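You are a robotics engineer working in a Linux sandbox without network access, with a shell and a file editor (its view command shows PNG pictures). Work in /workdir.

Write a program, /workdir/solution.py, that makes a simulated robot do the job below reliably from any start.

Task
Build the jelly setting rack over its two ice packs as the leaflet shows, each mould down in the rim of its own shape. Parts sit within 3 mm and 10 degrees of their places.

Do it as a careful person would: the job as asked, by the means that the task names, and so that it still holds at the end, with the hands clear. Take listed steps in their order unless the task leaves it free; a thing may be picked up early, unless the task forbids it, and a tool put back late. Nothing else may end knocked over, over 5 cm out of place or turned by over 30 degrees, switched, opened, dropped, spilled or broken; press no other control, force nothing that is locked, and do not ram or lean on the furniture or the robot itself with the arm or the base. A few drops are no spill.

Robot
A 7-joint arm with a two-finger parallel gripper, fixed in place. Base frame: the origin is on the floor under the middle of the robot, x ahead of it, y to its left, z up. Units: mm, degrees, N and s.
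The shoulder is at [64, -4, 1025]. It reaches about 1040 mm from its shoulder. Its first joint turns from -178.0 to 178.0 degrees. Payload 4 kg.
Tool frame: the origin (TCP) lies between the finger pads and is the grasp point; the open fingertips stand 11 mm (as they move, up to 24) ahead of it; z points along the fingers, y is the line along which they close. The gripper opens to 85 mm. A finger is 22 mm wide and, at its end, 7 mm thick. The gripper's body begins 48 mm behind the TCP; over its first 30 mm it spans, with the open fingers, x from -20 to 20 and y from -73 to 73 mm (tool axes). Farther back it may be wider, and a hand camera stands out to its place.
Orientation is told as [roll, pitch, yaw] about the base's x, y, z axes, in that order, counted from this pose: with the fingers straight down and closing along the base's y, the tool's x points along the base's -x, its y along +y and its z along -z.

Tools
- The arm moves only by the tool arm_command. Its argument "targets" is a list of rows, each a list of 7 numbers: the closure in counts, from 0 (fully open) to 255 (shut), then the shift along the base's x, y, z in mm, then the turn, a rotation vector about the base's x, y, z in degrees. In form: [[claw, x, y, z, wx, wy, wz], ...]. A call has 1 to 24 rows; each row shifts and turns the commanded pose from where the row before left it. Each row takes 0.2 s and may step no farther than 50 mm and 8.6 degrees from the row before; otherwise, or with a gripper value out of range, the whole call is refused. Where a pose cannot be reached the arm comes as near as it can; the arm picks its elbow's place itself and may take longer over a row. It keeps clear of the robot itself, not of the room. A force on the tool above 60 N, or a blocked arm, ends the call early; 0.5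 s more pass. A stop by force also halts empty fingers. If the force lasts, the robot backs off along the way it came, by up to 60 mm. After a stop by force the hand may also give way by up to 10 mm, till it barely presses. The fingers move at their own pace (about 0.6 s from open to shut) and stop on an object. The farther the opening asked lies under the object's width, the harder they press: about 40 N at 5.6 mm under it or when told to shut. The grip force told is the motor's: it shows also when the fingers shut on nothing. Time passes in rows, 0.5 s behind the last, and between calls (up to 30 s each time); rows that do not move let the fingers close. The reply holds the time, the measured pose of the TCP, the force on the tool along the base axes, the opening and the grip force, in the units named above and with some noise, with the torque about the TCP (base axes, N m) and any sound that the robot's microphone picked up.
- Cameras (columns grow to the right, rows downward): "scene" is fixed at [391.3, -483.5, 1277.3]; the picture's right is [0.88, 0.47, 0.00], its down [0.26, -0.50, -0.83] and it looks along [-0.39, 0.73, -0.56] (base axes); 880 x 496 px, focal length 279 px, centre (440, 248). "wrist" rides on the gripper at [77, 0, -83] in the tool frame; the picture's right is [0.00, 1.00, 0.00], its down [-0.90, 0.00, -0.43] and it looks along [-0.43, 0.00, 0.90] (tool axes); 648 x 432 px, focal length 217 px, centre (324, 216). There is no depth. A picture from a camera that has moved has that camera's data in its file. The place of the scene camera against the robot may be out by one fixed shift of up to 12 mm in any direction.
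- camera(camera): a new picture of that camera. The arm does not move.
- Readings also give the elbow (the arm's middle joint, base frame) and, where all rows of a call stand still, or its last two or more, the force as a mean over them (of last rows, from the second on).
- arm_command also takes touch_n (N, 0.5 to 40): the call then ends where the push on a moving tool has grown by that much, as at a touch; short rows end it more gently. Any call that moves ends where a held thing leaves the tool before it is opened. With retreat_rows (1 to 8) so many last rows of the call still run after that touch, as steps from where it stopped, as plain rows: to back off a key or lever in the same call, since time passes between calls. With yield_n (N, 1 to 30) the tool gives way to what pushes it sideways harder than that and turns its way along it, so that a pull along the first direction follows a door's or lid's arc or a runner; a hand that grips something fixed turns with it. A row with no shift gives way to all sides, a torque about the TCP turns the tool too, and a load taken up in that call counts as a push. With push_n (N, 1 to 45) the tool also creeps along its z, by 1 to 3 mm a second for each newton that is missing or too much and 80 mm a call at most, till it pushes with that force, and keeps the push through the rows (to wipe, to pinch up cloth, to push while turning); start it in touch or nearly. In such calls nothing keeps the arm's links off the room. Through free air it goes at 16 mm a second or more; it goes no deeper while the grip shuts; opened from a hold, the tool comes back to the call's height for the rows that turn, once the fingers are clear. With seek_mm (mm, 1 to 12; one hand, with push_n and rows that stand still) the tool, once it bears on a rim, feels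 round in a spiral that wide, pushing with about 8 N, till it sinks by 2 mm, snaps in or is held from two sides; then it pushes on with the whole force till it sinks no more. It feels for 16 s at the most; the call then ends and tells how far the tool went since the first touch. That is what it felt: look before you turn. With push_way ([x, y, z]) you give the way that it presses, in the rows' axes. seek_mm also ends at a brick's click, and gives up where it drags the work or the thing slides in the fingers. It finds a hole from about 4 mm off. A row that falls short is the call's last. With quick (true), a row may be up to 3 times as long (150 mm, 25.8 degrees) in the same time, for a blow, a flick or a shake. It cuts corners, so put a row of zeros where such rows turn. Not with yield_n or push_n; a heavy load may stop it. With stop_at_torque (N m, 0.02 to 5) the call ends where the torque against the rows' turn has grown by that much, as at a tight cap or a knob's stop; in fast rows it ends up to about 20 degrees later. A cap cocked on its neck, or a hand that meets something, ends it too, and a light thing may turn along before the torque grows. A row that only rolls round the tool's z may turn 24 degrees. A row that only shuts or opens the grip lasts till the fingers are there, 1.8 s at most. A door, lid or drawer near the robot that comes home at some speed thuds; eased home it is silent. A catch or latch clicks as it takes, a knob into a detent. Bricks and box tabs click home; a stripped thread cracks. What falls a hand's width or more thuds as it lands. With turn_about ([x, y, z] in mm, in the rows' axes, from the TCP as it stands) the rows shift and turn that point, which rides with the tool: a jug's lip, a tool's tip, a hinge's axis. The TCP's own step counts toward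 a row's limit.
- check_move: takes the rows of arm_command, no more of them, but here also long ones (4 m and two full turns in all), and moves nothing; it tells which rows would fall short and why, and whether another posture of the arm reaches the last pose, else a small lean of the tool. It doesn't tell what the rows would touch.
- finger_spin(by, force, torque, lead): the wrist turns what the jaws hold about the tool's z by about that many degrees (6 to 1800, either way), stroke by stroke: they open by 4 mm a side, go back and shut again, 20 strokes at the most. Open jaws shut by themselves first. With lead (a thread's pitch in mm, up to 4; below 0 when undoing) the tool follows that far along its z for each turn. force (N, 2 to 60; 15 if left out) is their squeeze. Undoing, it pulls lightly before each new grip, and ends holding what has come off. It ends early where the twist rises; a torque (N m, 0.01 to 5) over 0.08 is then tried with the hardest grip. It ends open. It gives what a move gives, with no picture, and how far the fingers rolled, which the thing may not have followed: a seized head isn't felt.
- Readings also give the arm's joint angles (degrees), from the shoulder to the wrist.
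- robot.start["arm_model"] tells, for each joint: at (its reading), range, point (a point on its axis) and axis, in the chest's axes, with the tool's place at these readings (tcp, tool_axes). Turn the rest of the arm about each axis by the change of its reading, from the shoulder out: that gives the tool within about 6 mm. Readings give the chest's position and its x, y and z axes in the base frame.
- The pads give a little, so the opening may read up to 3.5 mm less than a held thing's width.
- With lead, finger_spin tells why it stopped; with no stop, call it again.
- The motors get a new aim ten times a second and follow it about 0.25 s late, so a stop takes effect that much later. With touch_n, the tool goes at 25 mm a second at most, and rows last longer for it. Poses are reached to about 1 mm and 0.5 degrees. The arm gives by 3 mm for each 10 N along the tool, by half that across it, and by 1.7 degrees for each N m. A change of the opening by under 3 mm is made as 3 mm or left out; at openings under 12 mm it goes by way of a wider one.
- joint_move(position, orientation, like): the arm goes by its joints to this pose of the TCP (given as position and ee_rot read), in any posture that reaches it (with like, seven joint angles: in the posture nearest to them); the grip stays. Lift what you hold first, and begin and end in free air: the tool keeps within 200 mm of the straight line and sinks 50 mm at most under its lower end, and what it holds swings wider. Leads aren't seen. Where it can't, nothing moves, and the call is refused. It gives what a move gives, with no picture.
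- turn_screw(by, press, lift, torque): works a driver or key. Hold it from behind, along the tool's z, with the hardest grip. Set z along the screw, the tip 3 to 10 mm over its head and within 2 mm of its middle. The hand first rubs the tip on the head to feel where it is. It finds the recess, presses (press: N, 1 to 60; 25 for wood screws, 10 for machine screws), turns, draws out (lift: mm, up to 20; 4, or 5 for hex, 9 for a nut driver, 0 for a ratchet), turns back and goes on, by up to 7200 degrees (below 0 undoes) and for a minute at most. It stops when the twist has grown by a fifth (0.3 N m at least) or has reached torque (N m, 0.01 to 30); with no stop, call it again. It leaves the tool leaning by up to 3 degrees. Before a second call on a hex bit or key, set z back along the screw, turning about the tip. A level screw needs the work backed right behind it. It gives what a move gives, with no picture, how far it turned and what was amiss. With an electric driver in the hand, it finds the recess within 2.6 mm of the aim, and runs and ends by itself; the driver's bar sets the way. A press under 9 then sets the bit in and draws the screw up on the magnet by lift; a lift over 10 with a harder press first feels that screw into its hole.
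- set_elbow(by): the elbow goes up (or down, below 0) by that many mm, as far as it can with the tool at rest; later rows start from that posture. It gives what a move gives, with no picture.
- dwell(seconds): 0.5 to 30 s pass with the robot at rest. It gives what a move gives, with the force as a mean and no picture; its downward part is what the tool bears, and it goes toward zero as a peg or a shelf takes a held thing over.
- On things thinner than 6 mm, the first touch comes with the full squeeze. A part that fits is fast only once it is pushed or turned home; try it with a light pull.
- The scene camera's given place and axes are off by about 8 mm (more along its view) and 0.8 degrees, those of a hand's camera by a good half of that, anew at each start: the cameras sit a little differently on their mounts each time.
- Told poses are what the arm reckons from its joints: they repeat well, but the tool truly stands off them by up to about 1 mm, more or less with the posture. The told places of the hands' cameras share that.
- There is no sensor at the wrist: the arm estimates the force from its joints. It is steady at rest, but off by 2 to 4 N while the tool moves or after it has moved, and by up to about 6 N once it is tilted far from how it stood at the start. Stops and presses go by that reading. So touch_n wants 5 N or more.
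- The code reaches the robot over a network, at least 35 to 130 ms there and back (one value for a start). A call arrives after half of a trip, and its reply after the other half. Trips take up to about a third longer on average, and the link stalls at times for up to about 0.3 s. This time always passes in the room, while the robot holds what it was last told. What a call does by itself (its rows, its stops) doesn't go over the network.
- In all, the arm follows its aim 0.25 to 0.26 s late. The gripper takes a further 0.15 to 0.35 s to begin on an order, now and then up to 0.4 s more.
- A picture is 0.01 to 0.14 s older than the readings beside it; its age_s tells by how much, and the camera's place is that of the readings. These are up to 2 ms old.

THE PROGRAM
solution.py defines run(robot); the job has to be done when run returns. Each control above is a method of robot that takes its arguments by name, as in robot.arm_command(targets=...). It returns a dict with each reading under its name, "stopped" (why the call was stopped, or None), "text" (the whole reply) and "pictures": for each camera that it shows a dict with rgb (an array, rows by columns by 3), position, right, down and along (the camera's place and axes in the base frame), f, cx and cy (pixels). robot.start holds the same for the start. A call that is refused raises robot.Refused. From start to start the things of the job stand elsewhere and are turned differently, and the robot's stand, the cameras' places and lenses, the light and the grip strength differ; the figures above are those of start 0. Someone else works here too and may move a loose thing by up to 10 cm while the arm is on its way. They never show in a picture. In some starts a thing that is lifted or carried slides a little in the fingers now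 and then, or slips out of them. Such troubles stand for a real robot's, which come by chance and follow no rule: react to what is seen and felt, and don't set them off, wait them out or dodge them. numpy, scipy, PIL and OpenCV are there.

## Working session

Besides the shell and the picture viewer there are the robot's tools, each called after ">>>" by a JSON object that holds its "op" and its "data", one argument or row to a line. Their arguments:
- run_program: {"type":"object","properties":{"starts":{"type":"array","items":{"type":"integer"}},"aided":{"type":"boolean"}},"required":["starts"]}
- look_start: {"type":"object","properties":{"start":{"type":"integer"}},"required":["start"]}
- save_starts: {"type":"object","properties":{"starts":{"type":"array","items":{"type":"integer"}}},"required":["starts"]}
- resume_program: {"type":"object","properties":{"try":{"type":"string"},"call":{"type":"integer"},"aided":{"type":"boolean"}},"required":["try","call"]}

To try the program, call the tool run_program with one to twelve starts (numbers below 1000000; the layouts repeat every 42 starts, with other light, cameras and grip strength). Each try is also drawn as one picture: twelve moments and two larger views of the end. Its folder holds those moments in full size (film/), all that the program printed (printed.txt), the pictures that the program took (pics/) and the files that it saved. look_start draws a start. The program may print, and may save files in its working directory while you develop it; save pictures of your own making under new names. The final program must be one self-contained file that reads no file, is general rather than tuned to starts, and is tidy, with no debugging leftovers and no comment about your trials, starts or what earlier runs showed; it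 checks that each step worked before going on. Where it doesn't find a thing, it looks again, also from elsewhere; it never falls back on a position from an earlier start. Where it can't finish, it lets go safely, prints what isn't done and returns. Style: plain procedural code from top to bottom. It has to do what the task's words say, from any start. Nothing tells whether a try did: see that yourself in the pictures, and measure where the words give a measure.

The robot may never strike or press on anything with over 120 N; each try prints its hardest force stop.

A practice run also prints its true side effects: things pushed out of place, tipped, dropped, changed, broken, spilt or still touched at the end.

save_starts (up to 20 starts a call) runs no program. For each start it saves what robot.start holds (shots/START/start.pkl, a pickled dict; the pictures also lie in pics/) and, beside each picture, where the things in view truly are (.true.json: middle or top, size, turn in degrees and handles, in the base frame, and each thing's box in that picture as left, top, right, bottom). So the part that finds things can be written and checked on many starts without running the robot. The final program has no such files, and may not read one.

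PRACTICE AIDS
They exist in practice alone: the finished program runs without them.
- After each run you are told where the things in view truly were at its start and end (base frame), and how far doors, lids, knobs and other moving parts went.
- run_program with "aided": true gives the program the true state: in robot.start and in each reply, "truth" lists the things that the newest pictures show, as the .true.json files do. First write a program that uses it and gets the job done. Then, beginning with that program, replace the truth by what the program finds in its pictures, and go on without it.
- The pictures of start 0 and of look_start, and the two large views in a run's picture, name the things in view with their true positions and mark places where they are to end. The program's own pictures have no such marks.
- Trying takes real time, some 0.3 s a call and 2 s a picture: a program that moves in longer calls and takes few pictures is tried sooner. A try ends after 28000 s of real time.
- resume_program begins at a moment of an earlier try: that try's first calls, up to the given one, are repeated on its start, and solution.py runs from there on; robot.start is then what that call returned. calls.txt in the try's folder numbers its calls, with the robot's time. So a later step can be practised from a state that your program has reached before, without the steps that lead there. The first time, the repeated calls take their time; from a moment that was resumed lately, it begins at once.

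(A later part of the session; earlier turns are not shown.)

>>> {"op": "run_program", "data": {
  "starts": [16,17,18,19],
  "aided": true
}}

```text
start 16: the program ran to its end; ended at 706 s after 345 calls; force stops 0; side effects: setting leg0 on the floor; picture: runs/014_start16/film.png
truly, at the start (base frame, mm): ice pan middle [691.0, 180.0, 759.0], turned -84.0 degrees; flat ice pack middle [508.0, 259.0, 753.0], turned -87.0 degrees; flat ice pack middle [512.0, 183.0, 753.0], turned -87.0 degrees; mould deck middle [572.0, 465.0, 761.0], turned -90.0 degrees; deep heart mould middle [616.0, -91.0, 755.0], turned -85.0 degrees; deep heart mould middle [542.0, -97.0, 755.0], turned -85.0 degrees; deep star mould middle [555.0, -246.0, 755.0], turned -85.0 degrees; deep star mould middle [691.0, -84.0, 755.0], turned -85.0 degrees; deep leaf mould middle [702.0, -234.0, 755.0], turned -85.0 degrees; deep leaf mould middle [628.0, -240.0, 755.0], turned -85.0 degrees; mould deck middle [728.0, 464.0, 761.0], turned -90.0 degrees; deep square mould middle [771.0, -153.0, 755.0], turned -85.0 degrees; deep square mould middle [696.0, -159.0, 755.0], turned -85.0 degrees; deep triangle mould middle [551.0, -171.0, 755.0], turned -85.0 degrees; deep triangle mould middle [769.0, -78.0, 755.0], turned -85.0 degrees; deep hexagon mould middle [621.0, -165.0, 755.0], turned -85.0 degrees
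truly, at the end (base frame, mm): ice pan middle [691.0, 180.0, 759.0], turned -84.0 degrees; mould deck middle [692.0, 179.0, 786.0], turned -83.0 degrees; deep heart mould middle [662.0, 117.0, 783.0], turned 96.0 degrees; deep heart mould middle [722.0, 240.0, 783.0], turned -83.0 degrees; deep star mould middle [657.0, 175.0, 783.0], turned -47.0 degrees; deep star mould middle [731.0, 183.0, 783.0], turned -84.0 degrees; deep leaf mould middle [648.0, 232.0, 783.0], turned -83.0 degrees; deep leaf mould middle [736.0, 126.0, 783.0], turned -83.0 degrees; mould deck middle [728.0, 464.0, 761.0], turned -90.0 degrees; deep square mould middle [771.0, -153.0, 755.0], turned -85.0 degrees; deep square mould middle [696.0, -159.0, 755.0], turned -85.0 degrees; deep triangle mould middle [551.0, -171.0, 755.0], turned -85.0 degrees; deep triangle mould middle [770.0, -78.0, 755.0], turned -85.0 degrees; deep hexagon mould middle [621.0, -165.0, 755.0], turned -85.0 degrees; deep hexagon mould middle [777.0, -227.0, 755.0], turned -85.0 degrees; rack leg middle [757.0, 88.0, 803.0], turned -80.0 degrees
Setback: the hand was stopped on its way up.
The pack has slipped out of the fingers.
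Setback: the hand was stopped on its way up.
The white deck has slipped out of the fingers.
Setback: the hand was stopped on its way up.
The leaf has slipped out of the fingers.
Setback: the fingers came down on something at the heart.
Setback: the hand was stopped on its way up.
The post has slipped out of the fingers.
Setback: no grip suits the post.
Setback: no grip suits the post.
Setback: no grip suits the post.
Setback: no grip suits the post.
Setback: no grip suits the post.
Setback: no grip suits the post.
Setback: no grip suits the post.
Setback: no grip suits the post.
Not done: the post could not be put in its place. Not in place: teal deck, square, square, triangle, triangle, hexagon, hexagon, lying post.

start 17: the program ran to its end; ended at 919 s after 501 calls; force stops 0; side effects: none; picture: runs/014_start17/film.png
truly, at the start (base frame, mm): ice pan middle [564.0, 342.0, 759.0], turned -90.0 degrees; flat ice pack middle [379.0, 413.0, 753.0], turned -89.0 degrees; flat ice pack middle [379.0, 337.0, 753.0], turned -89.0 degrees; mould deck middle [398.0, 644.0, 761.0], turned -94.0 degrees; deep heart mould middle [490.0, 83.0, 755.0], turned -90.0 degrees; deep heart mould middle [415.0, 83.0, 755.0], turned -90.0 degrees; deep star mould middle [416.0, -67.0, 755.0], turned -90.0 degrees; deep star mould middle [566.0, 83.0, 755.0], turned -90.0 degrees; deep leaf mould middle [564.0, -67.0, 755.0], turned -90.0 degrees; deep leaf mould middle [489.0, -67.0, 755.0], turned -90.0 degrees; mould deck middle [554.0, 634.0, 761.0], turned -94.0 degrees; deep square mould middle [639.0, 8.0, 755.0], turned -90.0 degrees; deep square mould middle [564.0, 8.0, 755.0], turned -90.0 degrees; deep triangle mould middle [418.0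, 8.0, 755.0], turned -90.0 degrees; deep triangle mould middle [644.0, 83.0, 755.0], turned -90.0 degrees; deep hexagon mould middle [489.0, 8.0, 755.0], turned -90.0 degrees
truly, at the end (base frame, mm): ice pan middle [564.0, 342.0, 759.0], turned -90.0 degrees; mould deck middle [564.0, 341.0, 786.0], turned -90.0 degrees; deep heart mould middle [527.0, 283.0, 783.0], turned 89.0 degrees; deep star mould middle [528.0, 341.0, 783.0], turned -55.0 degrees; deep leaf mould middle [528.0, 399.0, 783.0], turned -90.0 degrees; deep leaf mould middle [601.0, 283.0, 783.0], turned -90.0 degrees; mould deck middle [564.0, 341.0, 846.0], turned -90.0 degrees; deep square mould middle [602.0, 399.0, 843.0], turned -91.0 degrees; deep square mould middle [527.0, 284.0, 843.0], turned -91.0 degrees; deep triangle mould middle [530.0, 346.0, 843.0], turned -30.0 degrees; deep triangle mould middle [606.0, 341.0, 843.0], turned -90.0 degrees; deep hexagon mould middle [600.0, 283.0, 843.0], turned -90.0 degrees; deep hexagon mould middle [527.0, 399.0, 843.0], turned -90.0 degrees; rack leg middle [508.0, 243.0, 803.0], turned -87.0 degrees; rack leg middle [619.0, 242.0, 803.0], turned -89.0 degrees; rack leg middle [620.0, 438.0, 803.0], turned -89.0 degrees
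Setback: the hand was stopped on its way up.
The pack has slipped out of the fingers.
Setback: the hand was stopped on its way up.
The white deck has slipped out of the fingers.
Setback: the hand was stopped on its way up.
The leaf has slipped out of the fingers.
Setback: the hand was stopped on its way up.
The post has slipped out of the fingers.
Setback: the hand was stopped on its way up.
The teal deck has slipped out of the fingers.
Setback: the hand was stopped on its way up.
The square has slipped out of the fingers.
The rack is built.

start 18: the program ran to its end; ended at 1198 s after 613 calls; force stops 0; side effects: none; picture: runs/014_start18/film.png
truly, at the start (base frame, mm): ice pan middle [749.0, 204.0, 759.0], turned -99.0 degrees; flat ice pack middle [559.0, 318.0, 753.0], turned -95.0 degrees; flat ice pack middle [552.0, 242.0, 753.0], turned -95.0 degrees; mould deck middle [541.0, 524.0, 761.0], turned -91.0 degrees; deep heart mould middle [633.0, -30.0, 755.0], turned -87.0 degrees; deep heart mould middle [558.0, -34.0, 755.0], turned -87.0 degrees; deep star mould middle [565.0, -184.0, 755.0], turned -87.0 degrees; deep star mould middle [708.0, -27.0, 755.0], turned -87.0 degrees; deep leaf mould middle [713.0, -177.0, 755.0], turned -87.0 degrees; deep leaf mould middle [638.0, -180.0, 755.0], turned -87.0 degrees; mould deck middle [697.0, 521.0, 761.0], turned -91.0 degrees; deep square mould middle [784.0, -98.0, 755.0], turned -87.0 degrees; deep square mould middle [710.0, -102.0, 755.0], turned -87.0 degrees; deep triangle mould middle [564.0, -108.0, 755.0], turned -87.0 degrees; deep triangle mould middle [785.0, -23.0, 755.0], turned -87.0 degrees; deep hexagon mould middle [635.0, -105.0, 755.0], turned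 -87.0 degrees
truly, at the end (base frame, mm): ice pan middle [749.0, 204.0, 759.0], turned -99.0 degrees; mould deck middle [750.0, 203.0, 786.0], turned -100.0 degrees; deep heart mould middle [704.0, 152.0, 783.0], turned 80.0 degrees; deep star mould middle [715.0, 209.0, 783.0], turned -64.0 degrees; deep leaf mould middle [724.0, 266.0, 783.0], turned -100.0 degrees; mould deck middle [751.0, 203.0, 846.0], turned -100.0 degrees; deep square mould middle [797.0, 253.0, 843.0], turned -100.0 degrees; deep square mould middle [705.0, 152.0, 843.0], turned -100.0 degrees; deep triangle mould middle [786.0, 200.0, 843.0], turned 20.0 degrees; deep triangle mould middle [718.0, 211.0, 843.0], turned -40.0 degrees; deep hexagon mould middle [725.0, 265.0, 843.0], turned -99.0 degrees; deep hexagon mould middle [778.0, 140.0, 843.0], turned -99.0 degrees; rack leg middle [788.0, 96.0, 803.0], turned -105.0 degrees; rack leg middle [713.0, 309.0, 803.0], turned -105.0 degrees; rack leg middle [821.0, 290.0, 803.0], turned -105.0 degrees; rack leg middle [680.0, 115.0, 803.0], turned -105.0 degrees
Setback: the hand was stopped on its way up.
The pack has slipped out of the fingers.
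Setback: the hand was stopped on its way up.
The white deck has slipped out of the fingers.
Setback: the hand was stopped on its way up.
The leaf has slipped out of the fingers.
Setback: the leaf can't be set down as it is held.
Setback: the leaf can't be set down as it is held.
Setback: the leaf can't be set down as it is held.
Setback: the leaf can't be set down as it is held.
Setback: the leaf can't be set down as it is held.
Setback: the hand was stopped on its way up.
The post has slipped out of the fingers.
Setback: the hand was stopped on its way up.
The teal deck has slipped out of the fingers.
Setback: the hand was stopped on its way up.
The square has slipped out of the fingers.
The rack is built.

start 19: the program ran to its end; ended at 992 s after 449 calls; force stops 0; side effects: none; picture: runs/014_start19/film.png
truly, at the start (base frame, mm): ice pan middle [701.0, 206.0, 759.0], turned -92.0 degrees; flat ice pack middle [500.0, 317.0, 753.0], turned -90.0 degrees; flat ice pack middle [500.0, 241.0, 753.0], turned -90.0 degrees; mould deck middle [491.0, 536.0, 761.0], turned -91.0 degrees; deep heart mould middle [589.0, -21.0, 755.0], turned -90.0 degrees; deep heart mould middle [514.0, -21.0, 755.0], turned -90.0 degrees; deep star mould middle [516.0, -172.0, 755.0], turned -90.0 degrees; deep star mould middle [664.0, -20.0, 755.0], turned -90.0 degrees; deep leaf mould middle [664.0, -170.0, 755.0], turned -90.0 degrees; deep leaf mould middle [589.0, -171.0, 755.0], turned -90.0 degrees; mould deck middle [647.0, 532.0, 761.0], turned -91.0 degrees; deep square mould middle [738.0, -95.0, 755.0], turned -90.0 degrees; deep square mould middle [663.0, -95.0, 755.0], turned -90.0 degrees; deep triangle mould middle [518.0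, -96.0, 755.0], turned -90.0 degrees; deep triangle mould middle [742.0, -20.0, 755.0], turned -90.0 degrees; deep hexagon mould middle [588.0, -96.0, 755.0], turned -90.0 degrees
truly, at the end (base frame, mm): ice pan middle [701.0, 206.0, 759.0], turned -92.0 degrees; mould deck middle [702.0, 207.0, 786.0], turned -92.0 degrees; deep heart mould middle [662.0, 151.0, 783.0], turned 87.0 degrees; deep heart mould middle [741.0, 263.0, 783.0], turned -91.0 degrees; deep star mould middle [666.0, 208.0, 783.0], turned -56.0 degrees; deep star mould middle [740.0, 204.0, 783.0], turned -164.0 degrees; deep leaf mould middle [667.0, 266.0, 783.0], turned -92.0 degrees; deep leaf mould middle [737.0, 148.0, 783.0], turned -91.0 degrees; mould deck middle [647.0, 532.0, 761.0], turned -91.0 degrees; deep square mould middle [739.0, -95.0, 755.0], turned -90.0 degrees; deep square mould middle [664.0, -96.0, 755.0], turned -90.0 degrees; deep triangle mould middle [519.0, -96.0, 755.0], turned -90.0 degrees; deep triangle mould middle [744.0, -20.0, 755.0], turned -90.0 degrees; deep hexagon mould middle [589.0, -96.0, 755.0], turned -90.0 degrees; deep hexagon mould middle [740.0, -170.0, 755.0], turned -90.0 degrees; rack leg middle [760.0, 302.0, 803.0], turned -92.0 degrees
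Setback: the hand was stopped on its way up.
The pack has slipped out of the fingers.
Setback: the hand was stopped on its way up.
The white deck has slipped out of the fingers.
Setback: the hand was stopped on its way up.
The leaf has slipped out of the fingers.
Setback: the hand was stopped on its way up.
The post has slipped out of the fingers.
Setback: the hand was stopped on its way.
Setback: the fingers came down on something at the lying post.
Setback: the fingers came down on something at the lying post.
Setback: the fingers came down on something at the lying post.
Setback: the fingers came down on something at the lying post.
Setback: the fingers came down on something at the lying post.
Setback: the fingers came down on something at the lying post.
Setback: the fingers came down on something at the lying post.
Setback: the fingers came down on something at the lying post.
Not done: the post could not be put in its place. Not in place: teal deck, square, square, triangle, triangle, hexagon, hexagon, lying post.
```

```bash
cd /workdir && ls && ls runs | tail -20 && cat build.sh && cat lg.sh && cat cfg.py && cat inject.py && wc -l src/*
```

```text
build.sh
cal0.py
cal6.pkl
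cal_all.pkl
cfg.py
dev_tail.py
ed.py
geo.py
held.pkl
inject.py
lg.sh
lib0.py
m0.py
m1.py
m2.py
m3.py
mkheld.py
mont.py
off.py
outl.pkl
pics
runs
shapes.pkl
shots
show.py
solution.py
src
src_v2
src_v3
start0
stock.pkl
stock_0.pkl
stock_1.pkl
stock_10.pkl
stock_12.pkl
stock_14.pkl
stock_16.pkl
stock_18.pkl
stock_2.pkl
stock_3.pkl
stock_5.pkl
stock_7.pkl
stock_9.pkl
t1.py
t10.py
t2.py
t3.py
t4.py
t5.py
t6.py
t7.py
t8.py
t9.py
theld.py
tops.pkl
view
x_survey.py
010_start1
010_start6
012_start0
012_start1
012_start4
012_start5
012_start7
012_start8
013_start10
013_start11
013_start12
013_start13
013_start14
013_start15
013_start2
013_start9
014_start16
014_start17
014_start18
014_start19
#!/bin/bash
# build.sh [dev|final] [extra files]
cd /workdir
if [ "$1" = final ]; then cat src/[0-9]_*.py | grep -v '#DBG$' > solution.py; else shift; cat src/[0-9]_*.py "$@" dev_tail.py > solution.py; fi
python3 -c "import ast;ast.parse(open('solution.py').read())" && wc -l solution.py
#!/bin/bash
# compact log of the unusual lines
for r in "$@"; do echo "== $r"; python3 - runs/$r/log.txt <<'P'
import sys,re,numpy as np
last=''
for l in open(sys.argv[1]):
    l=re.sub(' +',' ',l.rstrip()); n=[float(x) for x in re.findall(r'-?\d+\.\d*',l)]
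    s=l.strip()
    if s.startswith('TRUE'): last=s; continue
    if s.startswith('held'):
        t=[float(x) for x in re.findall(r'-?\d+\.\d*',last)][:3] if last and ('post' not in s or 'leg' in last) else [0]
        if n[13]<.6 or max(map(abs,n[10:13]))>2.5 or max(map(abs,n[7:10]))>5 or 2<np.linalg.norm(np.array(t)-n[7:10])<15 and 'tria' not in s and len(t)>1: print(' ',s,'||',last[5:] if len(t)>1 else '')
        last=''
    elif s.startswith('CHECK'):
        if max(abs(n[0]),abs(n[1]))>1.5 or n[2]>1.8 or abs(n[3])>4 or n[4]>3.5 or n[5]<.55: print(' ',s)
    elif s.startswith('lowered'):
        if n[0]>1.2 or n[0]<-2.2: print(' ',s[:40])
    elif s.startswith('gripped'):
        if n[0]>1.2: print(' ',s)
    elif s.startswith('nearby'):
        if abs(n[0]-n[5])+abs(n[1]-n[6])>4: print(' ',s)
    elif s.startswith('REPLY'):
        if 'changed by as much' not in s or 'sound' in s: print(' ',s[:110],s[s.find('['):] )
    elif not s.startswith(('travel','refit','plan','STEP','found','calibrated')): print(' ',s[:200])
P
done
SEED, PHASES, DROP_KINDS, DROP_N = 1, ["lift"], ["pack", "white deck", "leaf", "post", "teal deck", "square"], 6


# ---- test only: lets a part fall on purpose, to exercise the recovery
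import random as _rnd
_DROPS, _follow, _CNT = None, follow, {}
def follow(poses, step=40, **options):
    global _DROPS
    if _DROPS is None:
        _rnd.seed(int(state["tool"][0, 3] * 1000 + state["opening"] * 77) + SEED + len(str(state["robot"].start["position"])) + int(sum(state["robot"].start["position"]) * 10))
        _DROPS = {k: _rnd.choice(PHASES) for k in _rnd.sample(DROP_KINDS, DROP_N)}
        print("DROPS", _DROPS)
    h = held()
    if h and h["kind"] in _DROPS:
        phase = _DROPS[h["kind"]]
        if (phase == "lift" and step == 12) or (phase == "carry" and step == 40):
            del _DROPS[h["kind"]]
            if phase == "lift":
                _follow([raised(state["tool"], _rnd.uniform(12, 35))], 12)
                rest = [raised(state["tool"], 10)]
            else:
                k = int(len(poses) * _rnd.uniform(0.1, 0.8))
                _follow(poses[:k + 1])
                rest = poses[k + 1:k + 3]
            aim_fingers(state["opening"] + 12)
            _follow(rest, 15)
            set_fingers(0)
            print("INJECTED", h["kind"], phase, sp(pose_of(h)))
            return True
    return _follow(poses, step, **options)
  302 src/1_parts.py
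  393 src/2_vision.py
  150 src/3_motion.py
   81 src/4_plan.py
  362 src/5_steps.py
 1288 total
```

```bash
cd /workdir && cat src/1_parts.py src/2_vision.py
```

```text
"""Builds the jelly setting rack in its ice pan.

The order is the leaflet's: two ice packs, the white deck, its six moulds, four posts, the teal
deck, its six moulds. Every part is found, followed in the hand and checked in its place by
fitting its edges to pictures of the wrist camera. Lengths are in mm, angles in degrees. A pose is
a 4 x 4 matrix; a part's origin is the middle of its underside.
"""
from colorsys import hsv_to_rgb
from itertools import product

import cv2
import numpy as np
from scipy.interpolate import CubicSpline
from scipy.ndimage import maximum_filter1d
from scipy.optimize import least_squares
from scipy.spatial.transform import Rotation

# ---------------------------------------------------------------- the kit

# The middle line of each mould's lip: its symmetry, and its radii over half of one sector.
LIPS = {
    "heart": (1, [11.9, 12.2, 13.3, 15.2, 16.9, 18.4, 19.6, 20.7, 21.5, 22.0, 22.4, 22.5, 22.3, 21.8, 21.0, 20.1,
                  19.1, 18.1, 17.1, 16.4, 15.8, 15.3, 15.1, 14.9, 15.0, 15.2, 15.7, 16.4, 17.4, 18.2, 18.5]),
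    "star": (5, [23.0, 22.7, 21.9, 20.4, 18.9, 17.6, 16.6, 15.9, 15.6]),
    "leaf": (2, [27.3, 26.9, 25.4, 23.7, 22.3, 21.0, 20.0, 19.1, 18.3, 17.6, 17.0, 16.5, 16.1, 15.8, 15.5, 15.3,
                 15.2, 15.1, 15.1]),
    "square": (4, [17.9, 18.0, 18.2, 18.7, 19.4, 20.3, 21.5, 22.7, 23.1]),
    "triangle": (3, [22.9, 22.6, 21.7, 19.9, 18.4, 17.2, 16.3, 15.5, 15.0, 14.6, 14.3, 14.1, 14.1]),
    "hexagon": (6, [20.8, 20.6, 20.0, 19.4, 19.1, 18.9, 18.8]),
}
# The rims of a deck as (shape, x, y, turn); each has a twin half a turn round the deck's middle.
RIMS = {
    "white deck": [("star", 0, 37.2, 90), ("leaf", 58, 37, 30), ("heart", -58, 38.3, 90)],
    "teal deck": [("triangle", 0, 37.1, 90), ("hexagon", 58, 37, 90), ("square", -58, 37, 0)],
}
SMALL = [*LIPS, "post"]
SOCKETS = [(98, 55), (-98, 55), (98, -55), (-98, -55)]
POCKETS = [(42, 0), (-42, 0)]
TRAY_FLOOR, PAN_FLOOR, LEDGE, PLATE, SOCKET, RIM, MOULD, POST, PEG = 3, 5, 28, 3, 10, 8, 24, 50, 8
COUNT = {"pan": 1, "white deck": 1, "teal deck": 1, "pack": 2, **{shape: 2 for shape in LIPS}, "post": 4}
KINDS = [*COUNT, "lying post"]
FOLD = {**{kind: 2 for kind in KINDS}, **{shape: fold for shape, (fold, _) in LIPS.items()}, "post": 12}
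HUE = {"heart": 330, "star": 48, "leaf": 130, "square": 212, "triangle": 272, "hexagon": 24,
       "pack": 208, "teal deck": 172}
GREY = np.array([1, 1, 1]) / 3
TONE = {"pack": np.array([-0.7, 0, 0.7]), "teal deck": np.array([-0.7, 0.7, 0])}
# Over a part's underside: the height of the grip, and the least height of the fingertips.
HOLD = {"pack": (15, 9), "post": (40, 24), "lying post": (9, 1.5),
        **{deck: (25, 13) for deck in RIMS}, **{shape: (22, 10.5) for shape in LIPS}}
# The directions in which the jaws may close on a part, each with its drawback.
JAWS = {"pack": {0: 0}, "post": {0: 0}, "lying post": {90: 0}, "white deck": {90: 0}, "teal deck": {90: 0},
        "square": {0: 0}, "hexagon": {30: 0}, "triangle": {0: 0}, "star": {0: 0},
        "heart": {0: 0, 90: 0.6, 135: 0.4, -135: 0.4}, "leaf": {90: 0, 78: 2.5, 102: 2.5, 0: 4}}
# A post's own frame in that of a lying post.
LYING = np.array([[0, 0, 1, -POST / 2], [0, 1, 0, 0], [-1, 0, 0, 9], [0, 0, 0, 1]])

# ---------------------------------------------------------------- the robot

SHOULDER = np.array([60, 0, 1024.7])
WRIST_TO_TCP, ARM_REACH, ARM_FOLDED = 309.5, 731, 285
CAMERA_IN_TOOL, CAMERA_SLANT = np.array([77, 0, -83]), 25.5
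OPEN = 85
COUNTER_GUESS, WORKPLACE = 740, ([320, -330], [850, 800])
# The places of the camera over the counter for a survey: x, y, heading, lean.
SURVEY = [(480, -150, -70, 8), (640, -110, 0, 25), (470, 80, 75, 12), (630, 170, -35, 20),
          (470, 320, 115, 5), (620, 400, 15, 28), (470, 590, -20, 10), (640, 620, 60, 25)]
PLAIN, CONVINCING, FAINT = 0.6, 0.45, 0.3
# How far a part may be off, along and about three axes, as it stands or as it hangs in the jaws.
STANDING, LOOSE = np.array([5, 5, 0.3, 0.1, 0.1, 8]), np.array([5, 5, 4, 10, 10, 8])
FIRM, SLID = np.array([0.7, 1, 0.3, 0.3, 0.5, 1]), np.array([2, 1, 2, 1, 2, 2])
HOVER, HEADROOM = 40, 16
# Offsets, along and across the jaws, for further tries to set a part that does not go down.
NUDGES = [(0, 0), (0, 0), (2.5, 0), (-2.5, 0), (0, 2), (0, -2)]

state = {}


class Setback(Exception):
    """A step did not go as it should; the text tells how."""


# ---------------------------------------------------------------- poses and outlines

def pose(x=0, y=0, z=0, yaw=0):
    return frame([x, y, z], Rotation.from_euler("z", yaw, degrees=True).as_matrix())


def frame(position, axes):
    result = np.eye(4)
    result[:3, :3], result[:3, 3] = axes, position
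    return result


def tool_pose(position, heading, lean, roll=0):
    """The camera's side faces `heading`; with a positive lean the fingers point that way too."""
    return frame(position, Rotation.from_euler("ZYX", [heading, -lean, 180 + roll], degrees=True).as_matrix())


def tool_angles(tool):
    heading, pitch, roll = Rotation.from_matrix(tool[:3, :3]).as_euler("ZYX", degrees=True)
    return np.array([heading, -pitch, wrap(roll - 180)])


def apply(where, points):
    return np.asarray(points) @ where[:3, :3].T + where[:3, 3]


def raised(where, height):
    return pose(z=height) @ where


def wrap(angle, period=360):
    return (angle + period / 2) % period - period / 2


def yaw_of(where):
    return np.degrees(np.arctan2(where[1, 0], where[0, 0]))


def tilt_of(where):
    return np.degrees(np.arccos(np.clip(where[2, 2], -1, 1)))


def turn_between(a, b):
    """The rotation vector, in the base's axes, that takes pose a to pose b."""
    return Rotation.from_matrix(b[:3, :3] @ a[:3, :3].T).as_rotvec(degrees=True)


def apart(a, b):
    return np.linalg.norm(a[:2, 3] - b[:2, 3])


def unit(vectors):
    return vectors / np.maximum(np.linalg.norm(vectors, axis=-1, keepdims=True), 1e-9)


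def circle(radius, count=24, at=(0, 0)):
    """Outlines are pairs of points and outward normals in the plane."""
    angles = np.arange(count) * 2 * np.pi / count
    normals = np.c_[np.cos(angles), np.sin(angles)]
    return normals * radius + at, normals


def rectangle(half_x, half_y, corner, spacing=4, at=(0, 0)):
    """The four straight sides, without the corners."""
    points, normals = [], []
    for sign in (1, -1):
        for x in np.linspace(corner - half_x, half_x - corner, max(2, int(2 * (half_x - corner) / spacing))):
            points.append([x, sign * half_y])
            normals.append([0, sign])
        for y in np.linspace(corner - half_y, half_y - corner, max(2, int(2 * (half_y - corner) / spacing))):
            points.append([sign * half_x, y])
            normals.append([sign, 0])
    return np.array(points) + at, np.array(normals, float)


def lip(shape, offset, count=60, at=(0, 0), turn=0):
    fold, radii = LIPS[shape]
    radii = np.r_[radii, radii[-2::-1]]
    radius = CubicSpline(np.linspace(0, 2 * np.pi / fold, len(radii)), radii, bc_type="periodic")
    angles = np.arange(count) * 2 * np.pi / count
    out = np.c_[np.cos(angles), np.sin(angles)]
    normals = unit(out * radius(angles)[:, None] - out[:, ::-1] * [-1, 1] * radius(angles, 1)[:, None])
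    spin = pose(yaw=turn)[:2, :2]
    return (out * radius(angles)[:, None] + offset * normals) @ spin.T + at, normals @ spin.T


def rims_of(deck):
    return [(shape, side * x, side * y, turn + 90 - 90 * side) for shape, x, y, turn in RIMS[deck] for side in (1, -1)]


def at_height(points, height):
    return np.c_[points, np.full(len(points), height)]


# ---------------------------------------------------------------- what the parts look like

def edge(outline, height, tone=None, facing=(-2, 2), line=False, tint=(0, 0, 0)):
    """Edge points. Across them `tone` falls outward, or is high on a thin line; with no tone, any
    change of colour counts in which `tint` does not rise. They show within a range of `facing`:
    -1 is toward the camera, 1 away from it."""
    points, normals = outline
    count = len(points)
    return {"points": at_height(points, height), "normals": at_height(normals, 0),
            "tone": np.tile(np.zeros(3) if tone is None else tone, (count, 1)), "tint": np.tile(tint, (count, 1)),
            "facing": np.tile(facing, (count, 1)), "line": np.full(count, line)}


def tint_of(kind):
    colour = np.array(hsv_to_rgb(HUE[kind] / 360, 1, 1))
    return unit(colour - colour.mean())


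def edges_of(kind):
    tone, near, far = TONE.get(kind, GREY), (-2, 0), (0, 2)
    if kind in LIPS:
        parts = [edge(lip(kind, -1), MOULD, -GREY), edge(lip(kind, 1), MOULD, None, (-0.15, 2), tint=tint_of(kind)),
                 edge(lip(kind, -1), 2, None, (-2, -0.15), tint=tint_of(kind))]
    elif kind == "pack":
        parts = [edge(rectangle(25, 37.5, 5, 2.5), 16.7, tone, far), edge(rectangle(25, 37.5, 5, 2.5), 3.7, tone, near)]
        parts += [edge(rectangle(15.7, 2.6, 1.5, 4, (0, y)), 20, -GREY) for y in (-18.7, 0, 18.7)]
    elif kind == "post":
        parts = [edge(circle(9.1, 40), POST, GREY), edge(circle(9, 40), 0, None, (-2, -0.06)),
                 edge(circle(2.2, 10), POST + PEG, GREY), edge(circle(3.8, 16), POST, None, (-2, 0.1))]
    elif kind == "lying post":
        parts = [edge(rectangle(25, 9.2, 1, 2), 9, GREY), edge(rectangle(33, 3.2, 0, 2), 9, GREY)]
        ends = [(abs(parts[0]["points"][:, 1]) > 4.5), abs(parts[1]["points"][:, 0]) > 26]
        parts = [{key: values[keep] for key, values in part.items()} for part, keep in zip(parts, ends)]
    elif kind == "pan":
        parts = [edge(rectangle(116, 73.5, 20), 38, GREY, line=True), edge(rectangle(114.9, 72.4, 20), 38, -GREY)]
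        parts += [edge(rectangle(8.6, 59.8, 2, 3, (x, 0)), LEDGE, GREY) for x in (99, -99)]
    else:
        parts = [edge(rectangle(110, 67.5, 24), PLATE, tone, far), edge(rectangle(110, 67.5, 24), 1, tone, near)]
        parts += [edge(circle(11, 20, at), SOCKET, GREY) for at in SOCKETS]
        parts += [edge(circle(4.5, 14, at), SOCKET - 1, -GREY) for at in SOCKETS]
        parts += [edge(lip(shape, 2.8, 30, (x, y), turn), PLATE + RIM, GREY, line=True)
                  for shape, x, y, turn in rims_of(kind)]
    return {key: np.concatenate([part[key] for part in parts]) for key in parts[0]}


def solids_of(kind):
    """A part as upright prisms: (outline points, underside, top)."""
    if kind in LIPS:
        return [(lip(kind, 1)[0], 0, MOULD)]
    if kind == "pack":
        return [(rectangle(25, 37.5, 0)[0], 0, 20)]
    if kind == "post":
        return [(circle(9)[0], 0, POST), (circle(4, 8)[0], -PEG, POST + PEG)]
    if kind == "lying post":
        return [(rectangle(25, 9, 0)[0], 0, 16), (rectangle(33, 4, 0)[0], 5, 13)]
    if kind == "pan":
        return [(rectangle(117, 74.5, 0)[0], 0, 38)] + \
               [(rectangle(9, 60, 0, at=(x, 0))[0], 0, LEDGE) for x in (99, -99)]
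    return [(rectangle(110, 67.5, 0)[0], 0, PLATE), (rectangle(28, 4, 0, 2)[0], 0, 36)] + \
           [(circle(11, at=at)[0], 0, SOCKET) for at in SOCKETS] + \
           [(lip(shape, 3.5, 40, (x, y), turn)[0], 0, PLATE + RIM) for shape, x, y, turn in rims_of(kind)]


def skin_of(kind):
    """Points on the walls of a part."""
    return np.vstack([at_height(points, z) for points, low, top in solids_of(kind)
                      for z in np.linspace(low, top, int((top - low) / 5) + 2)])


EDGES = {kind: edges_of(kind) for kind in KINDS}
SOLIDS = {kind: solids_of(kind) for kind in KINDS}
SKIN = {kind: skin_of(kind) for kind in KINDS}
BULK = {kind: np.array([[[*outline.min(0), low], [*outline.max(0), top]] for outline, low, top in SOLIDS[kind][:2]])
        for kind in KINDS}
for _deck in RIMS:
    BULK[_deck][0, 1, 2] = 7
BULK["pan"] = np.array([[[-117, y - 1, 0], [117, y + 1, 38]] for y in (73.5, -73.5)] +
                       [[[x - 1, -74.5, 0], [x + 1, 74.5, 38]] for x in (116, -116)])


def fingertip(opening):
    """How far the fingertips stand ahead of the TCP."""
    return np.sqrt(57.15 ** 2 - (opening / 2 - 5.3) ** 2) - 32.9


def hand_boxes(opening):
    """The hand as boxes (low corner, high corner) in the tool frame; the camera's comes last."""
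    half, tip = opening / 2, fingertip(opening)
    boxes = []
    for low, high in (([-11, half, tip - 16], [11, half + 7.5, tip]),
                      ([-11, half, tip - 38], [11, half + 13, tip - 16]),
                      ([-19, half, -48], [19, half + 26, tip - 38])):
        boxes += [(low, high), ([low[0], -high[1], low[2]], [high[0], -low[1], high[2]])]
    boxes += [([-20, -73, -78], [20, 73, -48]), ([-42, -48, -200], [42, 48, -75]), ([40, -46, -115], [100, 46, -68])]
    return np.array(boxes, float)



# ---------------------------------------------------------------- where the parts are

def base_of(thing, tool=None):
    """A thing's pose is kept relative to what it is "on": nothing, another thing, or the hand."""
    if thing["on"] == "hand":
        return state["tool"] if tool is None else tool
    return np.eye(4) if thing["on"] is None else pose_of(thing["on"])


def pose_of(thing, tool=None):
    return base_of(thing, tool) @ thing["pose"]


def set_pose(thing, where):
    thing["pose"] = np.linalg.inv(base_of(thing)) @ where


def hand_over(thing, carrier):
    where = pose_of(thing)
    thing["on"] = carrier
    set_pose(thing, where)


def things_of(kind):
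    return [thing for thing in state["things"] if thing["kind"] == kind]


def held():
    return next((thing for thing in state["things"] if thing["on"] == "hand"), None)

# ---------------------------------------------------------------- pictures

def told_camera(picture):
    left, _, right = np.linalg.svd(np.stack([picture["right"], picture["down"], picture["along"]], 1))
    return frame(picture["position"], left @ right)


def look():
    """A picture of the wrist camera, with the camera's corrected place."""
    picture = state["robot"].camera(camera="wrist")["pictures"]["wrist"]
    told = told_camera(picture)
    return {"rgb": np.asarray(picture["rgb"], np.float32) / 255 * state["balance"], "told": told,
            "camera": told @ state["mount"], "f": picture["f"],
            "centre": np.array([picture["cx"], picture["cy"]]) - 0.5,
            "tool": state["tool"], "opening": state["opening"]}


def project(view, points):
    local = (points - view["camera"][:3, 3]) @ view["camera"][:3, :3]
    return local[..., :2] / np.maximum(local[..., 2:], 1) * view["f"] + view["centre"]


def rays(view, pixels):
    flat = (pixels - view["centre"]) / view["f"]
    return np.concatenate([flat, np.ones_like(flat[..., :1])], -1) @ view["camera"][:3, :3].T


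def on_plane(view, pixels, height):
    eye, ways = view["camera"][:3, 3], rays(view, pixels)
    return eye + ways * (height - eye[2]) / ways[..., 2:]


def sample(image, pixels):
    return cv2.remap(image, pixels.astype(np.float32), None, cv2.INTER_LINEAR)


def behind_boxes(view, points, where, boxes):
    """Which points are hidden by boxes given in the frame `where`."""
< truncated lines 342-439 >
...tches[:, end] == k
                spots = on_plane(view, matches[mine, 2 + 2 * end:4 + 2 * end], COUNTER_GUESS + trial[6])
                gaps[mine] += sign * spots[:, :2]
        return gaps.ravel()

    for reach, tolerances in ((22, (5, 2, 0.7, 0.3)), (4, (0.5, 0.25, 0.25))):
        matches = texture_matches(views, reach)
        if len(matches) < 40:
            raise Setback("the counter shows too little texture to calibrate the camera")
        for tolerance in tolerances:
            weight = 1 / np.sqrt(1 + (misfit(values) / tolerance) ** 2) / tolerance / 1.5
            values = least_squares(lambda trial: np.r_[misfit(trial) * weight, trial / spread], values, max_nfev=3).x
        state["mount"], state["counter"] = small_move(values[:6]), COUNTER_GUESS + values[6]
        error = np.median(abs(misfit(values)))
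    if error > 0.4:
        raise Setback("the camera's pictures do not agree with each other")
    colour = np.median([views[int(i)]["rgb"][int(v) - 4:int(v) + 5, int(u) - 4:int(u) + 5].mean((0, 1))
                        for i, _, u, v, _, _ in matches], 0)
    state["balance"] = (colour.mean() / colour).astype(np.float32)
    for view in views:
        view["rgb"] *= state["balance"]


# ---------------------------------------------------------------- fitting parts to pictures

def on_a_deck(where):
    return any((abs(apply(np.linalg.inv(pose_of(deck)), where[:3, 3]) - [0, 0, 8]) < [115, 72, 12]).all()
               for deck in state["things"] if deck["kind"] in RIMS)


def flanks(view, thing, where):
    """The two lines along which a post's wall turns out of sight."""
    eye = apply(np.linalg.inv(where), view["camera"][:3, 3])[:2]
    angles = np.arctan2(eye[1], eye[0]) + np.arccos(9 / max(np.linalg.norm(eye), 9)) * np.repeat([1, -1], 15)
    normals = np.c_[np.cos(angles), np.sin(angles)]
    edges = edge((9 * normals, normals), np.tile(np.linspace(3, POST - 3, 15), 2), GREY)
    keep = in_sight(view, apply(where, edges["points"]), thing) & (np.linalg.norm(eye) > 20)
    return {key: values[keep] for key, values in edges.items()}


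def visible_edges(view, thing, where):
    """The edge points of a part, and of the small parts on it, that the camera sees if it stands at `where`."""
    edges = EDGES[thing["kind"]]
    points, normals = apply(where, edges["points"]), edges["normals"] @ where[:3, :3].T
    facing = (unit(points - view["camera"][:3, 3]) * normals).sum(1)
    keep = (edges["facing"][:, 0] < facing) & (facing <= edges["facing"][:, 1]) & in_sight(view, points, thing)
    if thing["kind"] in LIPS and thing["on"] != "hand" and on_a_deck(where):  # a rim hides its foot
        keep &= edges["points"][:, 2] > RIM
    if thing["on"] == "hand":  # the soft pads bulge over the edges that they press on
        x, y, z = abs(apply(np.linalg.inv(view["tool"]), points)).T
        keep &= (x > 14) | (y < view["opening"] / 2 - 3) | (thing["kind"] not in LIPS)
    groups = [{key: values[keep] for key, values in edges.items()}]
    if thing["kind"] == "post":
        groups.append(flanks(view, thing, where))
        if where[2, 3] > state["counter"] + 20:  # off its dark tray, a post may be darker than what is behind it
            groups = [{**group, "tone": 0 * group["tone"]} for group in groups]
    for load in state["things"]:
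        if load["on"] is thing and load["kind"] not in RIMS:
            more = visible_edges(view, load, where @ load["pose"])
            groups.append({**more, "points": apply(load["pose"], more["points"]),
                           "normals": more["normals"] @ load["pose"][:3, :3].T})
    return {key: np.concatenate([group[key] for group in groups]) for key in edges}


def edge_strength(view, edges, where, offsets):
    """Where the edge points fall in the picture, the way across them, and how much the picture
    looks like such an edge at these offsets (pixels) along that way."""
    points, normals = apply(where, edges["points"]), edges["normals"] @ where[:3, :3].T
    pixels = project(view, points)
    along = unit(project(view, points + 0.1 * np.cross(normals, where[:3, 2])) - pixels)
    across = along[:, ::-1] * [1, -1]
    across *= np.sign((across * (project(view, points + 0.1 * normals) - pixels)).sum(1))[:, None]

    def colour(shift):
        spots = pixels[:, None] + across[:, None] * (offsets + shift)[None, :, None]
        return (sample(view["rgb"], spots + 0.6 * along[:, None]) + sample(view["rgb"], spots - 0.6 * along[:, None])) / 2

    inner, outer, tone = colour(-0.8), colour(0.8), edges["tone"][:, None]
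    fading = (np.array([inner - outer, unit(inner + 0.05) - unit(outer + 0.05)]) * edges["tint"][:, None]).sum(3).max(0)
    gate = np.where(edges["tint"].any(1)[:, None], np.clip(fading / 0.03 - 0.3, 0, 1), 1)
    strength = np.where(edges["tone"].any(1)[:, None], ((inner - outer) * tone).sum(2),
                        gate * np.linalg.norm(inner - outer, axis=2) / 1.7)
    if edges["line"].any():
        middle = colour(0)
        drops = np.stack([((middle - colour(shift)) * tone).sum(2) for shift in (-2, 2)])
        strength = np.where(edges["line"][:, None], np.minimum(drops.mean(0), 3 * drops.min(0)), strength)
    return pixels, across, strength / ((inner + outer).mean((1, 2))[:, None] / 2 + 0.15)


def agreement(view, edges, where):
    """For each edge point, up to 1: how well the picture shows it. Chance gives about 0."""
    strength = edge_strength(view, edges, where, np.zeros(1))[2][:, 0]
    return np.tanh((strength - 0.03 * ~edges["tone"].any(1)) / 0.04)


def fit(thing, views, start, spread):
    """Moves a part from `start` onto its edges in the pictures. `spread` tells how far it may be
    off along and about the base's axes, or the tool's if it is held."""
    middle, in_hand = apply(start, [0, 0, SKIN[thing["kind"]][:, 2].max() * 0.7]), thing["on"] == "hand"
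    about, values, where = frame(middle, state["tool"][:3, :3] if in_hand else np.eye(3)), np.zeros(6), start
    seen = [(view, visible_edges(view, thing, pose_of(thing) if in_hand else start)) for view in views]
    seen = [(view, edges) for view, edges in seen if len(edges["points"]) >= 12]

    def moved(trial):
        return about @ small_move(trial) @ np.linalg.inv(about) @ start

    for reach in (3, 2.5, 2, 1.5, 1.5) if thing["kind"] in SMALL else (8, 6, 4, 3, 2, 1.5, 1.5):
        normal, pull = np.diag(1 / np.square(spread)), -values / np.square(spread)
        offsets = np.arange(-reach - 0.5, reach + 0.6, 0.5)
        for view, edges in seen:
            pixels, across, strength = edge_strength(view, edges, where, offsets)
            core, rows = strength[:, 1:-1], np.arange(len(pixels))
            peaks = core * (core >= strength[:, :-2]) * (core > strength[:, 2:])
            best = (peaks * np.exp(-0.7 * (offsets[1:-1] / reach) ** 2)).argmax(1)
            gap = offsets[best + 1] + 0.5 * peak_offset(*(strength[rows, best + k] for k in range(3)))
            weight = np.tanh(np.maximum(peaks[rows, best] - 0.008, 0) / 0.05) / (1 + (3 * gap / reach) ** 2)
            weight *= 4 * min(1, 60 / len(gap))
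            slopes = np.stack([((project(view, apply(moved(values + 0.01 * step), edges["points"])) - pixels)
                                * across).sum(1) / 0.01 for step in np.eye(6)], 1)
            normal += slopes.T @ (slopes * weight[:, None])
            pull += slopes.T @ (weight * gap)
        values = values + np.linalg.solve(normal, pull)
        where = moved(values)
    return where, np.concatenate([np.zeros(6)] + [agreement(view, edges, where) for view, edges in seen]).mean()


def has_colour(thing, views, where):
    """Whether the part's top has its colour. A colourless part must also be smoother than the counter."""
    kind = thing["kind"]
    outline, _, top = SOLIDS[kind][0]
    points = apply(where, at_height(0.7 * outline, top))
    colours = np.vstack([sample(view["rgb"], project(view, points)[None])[0][in_sight(view, points, thing)]
                         for view in views])
    if len(colours) < 6 or colour_mask(kind, colours[None]).mean() < 0.6:
        return False
    grey = colours.mean(1)
    return kind in HUE or np.median(abs(np.diff(grey)) / (grey[1:] + 0.05)) < 0.05


def candidates(kind, views, low, high, height, yaws=None):
    """Level poses within a region at which the pictures show the edges of this kind of part."""
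    if yaws is None:
        yaws = [0] if kind == "post" else np.arange(0, 360 / FOLD[kind], 8 if kind in LIPS else 4)
    edges, cell = EDGES[kind], 1 if kind in SMALL else 2
    use = (edges["facing"][:, 1] > 0.5) & ~edges["line"]
    points, normals, tone = edges["points"][use], edges["normals"][use, :2], TONE.get(kind, GREY)
    signs = np.where(edges["tone"][use].any(1), np.sign(edges["tone"][use] @ tone), 1)
    half = int(np.linalg.norm(points[:, :2], axis=1).max() / cell) + 2
    low, high, slopes = np.array(low) - half * cell, np.array(high) + half * cell, {}
    for z in np.unique(points[:, 2]):
        total, weight = 0, 0.3
        for view in views:
            rgb, trust = from_above(view, low, high, cell, height + z)
            flat = cv2.GaussianBlur(cv2.transform(rgb, tone[None]), (0, 0), 0.8)
            slope = [cv2.Sobel(flat, -1, *way, scale=-1 / 8) for way in ((1, 0), (0, 1))]
            total = total + np.array(slope) * (trust / (cv2.magnitude(*slope) + 0.02))
            weight = weight + trust
        slopes[z] = cv2.merge(list(total / weight))
    scores = []
    for yaw in yaws:
        spin, score = pose(yaw=yaw)[:2, :2], 0
        cells = np.rint(points[:, :2] @ spin.T / cell).astype(int) + half
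        for z, slope in slopes.items():
            kernel, mine = np.zeros((2 * half + 1, 2 * half + 1, 2), np.float32), points[:, 2] == z
            np.add.at(kernel, (cells[mine, 1], cells[mine, 0]), (normals @ spin.T * signs[:, None])[mine])
            score = score + cv2.matchTemplate(slope, kernel, cv2.TM_CCORR) / len(points)
        scores.append(score)
    best, best_yaw = np.max(scores, 0), np.asarray(yaws)[np.argmax(scores, 0)]
    peaks = np.argwhere((best > 0.12) & (best >= cv2.dilate(best, np.ones((13, 13)))))
    peaks = sorted(peaks, key=lambda peak: -best[tuple(peak)])[:3 * COUNT.get(kind, 2) + 2]
    return [(best[tuple(peak)], pose(*(low + (peak[::-1] + half) * cell), height, best_yaw[tuple(peak)]))
            for peak in peaks]


def taken(thing, where):
    """Whether what seems to be this part at `where` is rather a part that is known already."""
    for other in state["things"]:
        offset = abs(apply(np.linalg.inv(pose_of(other)), where[:3, 3]))
        if other is not thing and other["kind"] == thing["kind"] and (offset < BULK[other["kind"]][0, 1] + 7).all():
            return True
    return False


def find(thing, views, low, high, height):
    """The upright poses in a region that pass as this part, each with its quality, the best first."""
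    found = []
    for score, start in candidates(thing["kind"], views, low, high, height):
        where, quality = fit(thing, views, start, STANDING)
        if quality > CONVINCING and has_colour(thing, views, where) and not taken(thing, where):
            found.append((score * quality, pose(*where[:2, 3], height, yaw_of(where)), quality))
    return [entry[1:] for entry in sorted(found, key=lambda entry: -entry[0])]


def find_fallen(thing, views, low, high):
    """The pose, quality and kind of a part that may have come to rest at any height, level or tipped."""
    best = (pose_of(thing), 0, thing["kind"])
    for kind in ("post", "lying post") if "post" in thing["kind"] else (thing["kind"],):
        thing["kind"], found = kind, []
        for height in state["counter"] + np.arange(3, 110, 8):
            found += [(score, where) for score, where in candidates(kind, views, low, high, height)
                      if not taken(thing, where) and has_colour(thing, views, where)]
        for _, start in sorted(found, key=lambda entry: -entry[0])[:10]:
            where, quality = refit_tipped(thing, views, start)
            print("    fallen", kind, sp(where), "%.2f" % quality) if quality > 0.4 else 0  #DBG
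            if quality > best[1] and not taken(thing, where) and has_colour(thing, views, where):
                best = (where, quality, kind)
    return best


def best_of(fits):
    return max(fits, key=lambda entry: entry[1])


def refit(thing, views, spread=STANDING):
    """The pose and quality of a part that is about where it was believed to be."""
    start = pose_of(thing)
    where, quality = fit(thing, views, start, spread)
    if quality < 0.8:
        around = candidates(thing["kind"], views, start[:2, 3] - 8, start[:2, 3] + 8, start[2, 3],
                            yaw_of(start) + np.arange(-8, 9, 4))
        where, quality = best_of([(where, quality)] + [fit(thing, views, guess, spread) for _, guess in around[:2]])
    print("    refit", thing["kind"], sp(start), "->", sp(where), "q %.2f" % quality, [v.get("n") for v in views])  #DBG
    return where, quality


def refit_tipped(thing, views, start):
    """The pose and quality of a part that may lean on something or stand on top of it."""
    start = pose(*start[:3, 3], yaw_of(start))
    top = start @ pose(z=SOLIDS[thing["kind"]][0][2])
    tip = 4 if thing["kind"] in RIMS else 14
    moves = [[0, 0, 0, 0, 0, 0], [0, 0, 8, 0, 0, 0]] + [[0, 0, 4, tip * x, tip * y, 0] for x, y in circle(1, 6)[0]]
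    fits = [(top @ small_move(np.array(move)) @ np.linalg.inv(top) @ start, 0) for move in moves]
    for count in (8, 4, 2):
        fits = sorted((fit(thing, views, where, LOOSE) for where, _ in fits[:count]), key=lambda entry: -entry[1])
    level = fit(thing, views, start, LOOSE * [1, 1, 1, 0.01, 0.01, 1])
    return max(level, fits[0], key=lambda entry: entry[1] - 0.006 * tilt_of(entry[0]))


def refit_held(thing, view):
    """Measures how a part sits in the jaws. The farther it seems to have slid, the clearer that has to show."""
    start, tool = pose_of(thing), state["tool"]
    middle = [0, 0, HOLD[thing["kind"]][0]]

    def merit(entry):
        shift = apply(entry[0], middle) - apply(start, middle)
        return entry[1] - 0.012 * np.linalg.norm(shift) - 0.03 * np.linalg.norm(turn_between(start, entry[0]))

    fits = [fit(thing, [view], start, FIRM)]
    for x, z in product(np.arange(-7.5, 8, 2.5), np.arange(-9, 10, 3)):
        fits.append(fit(thing, [view], pose(*tool[:3, :3] @ [x, 0, z]) @ start, SLID))
    for _ in range(2):
        fits += [fit(thing, [view], where, SLID) for where, _ in sorted(fits, key=merit)[-3:]]
    where, quality = max(fits, key=merit)
    print("    held", thing["kind"], "firm", rel(start, fits[0][0]), "q %.2f" % fits[0][1], "slid", rel(start, where), "q %.2f" % quality, view.get("n"))  #DBG
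    if quality < FAINT:
        raise Setback(f"the {thing['kind']} does not show between the fingers as it should")
    set_pose(thing, where)
```

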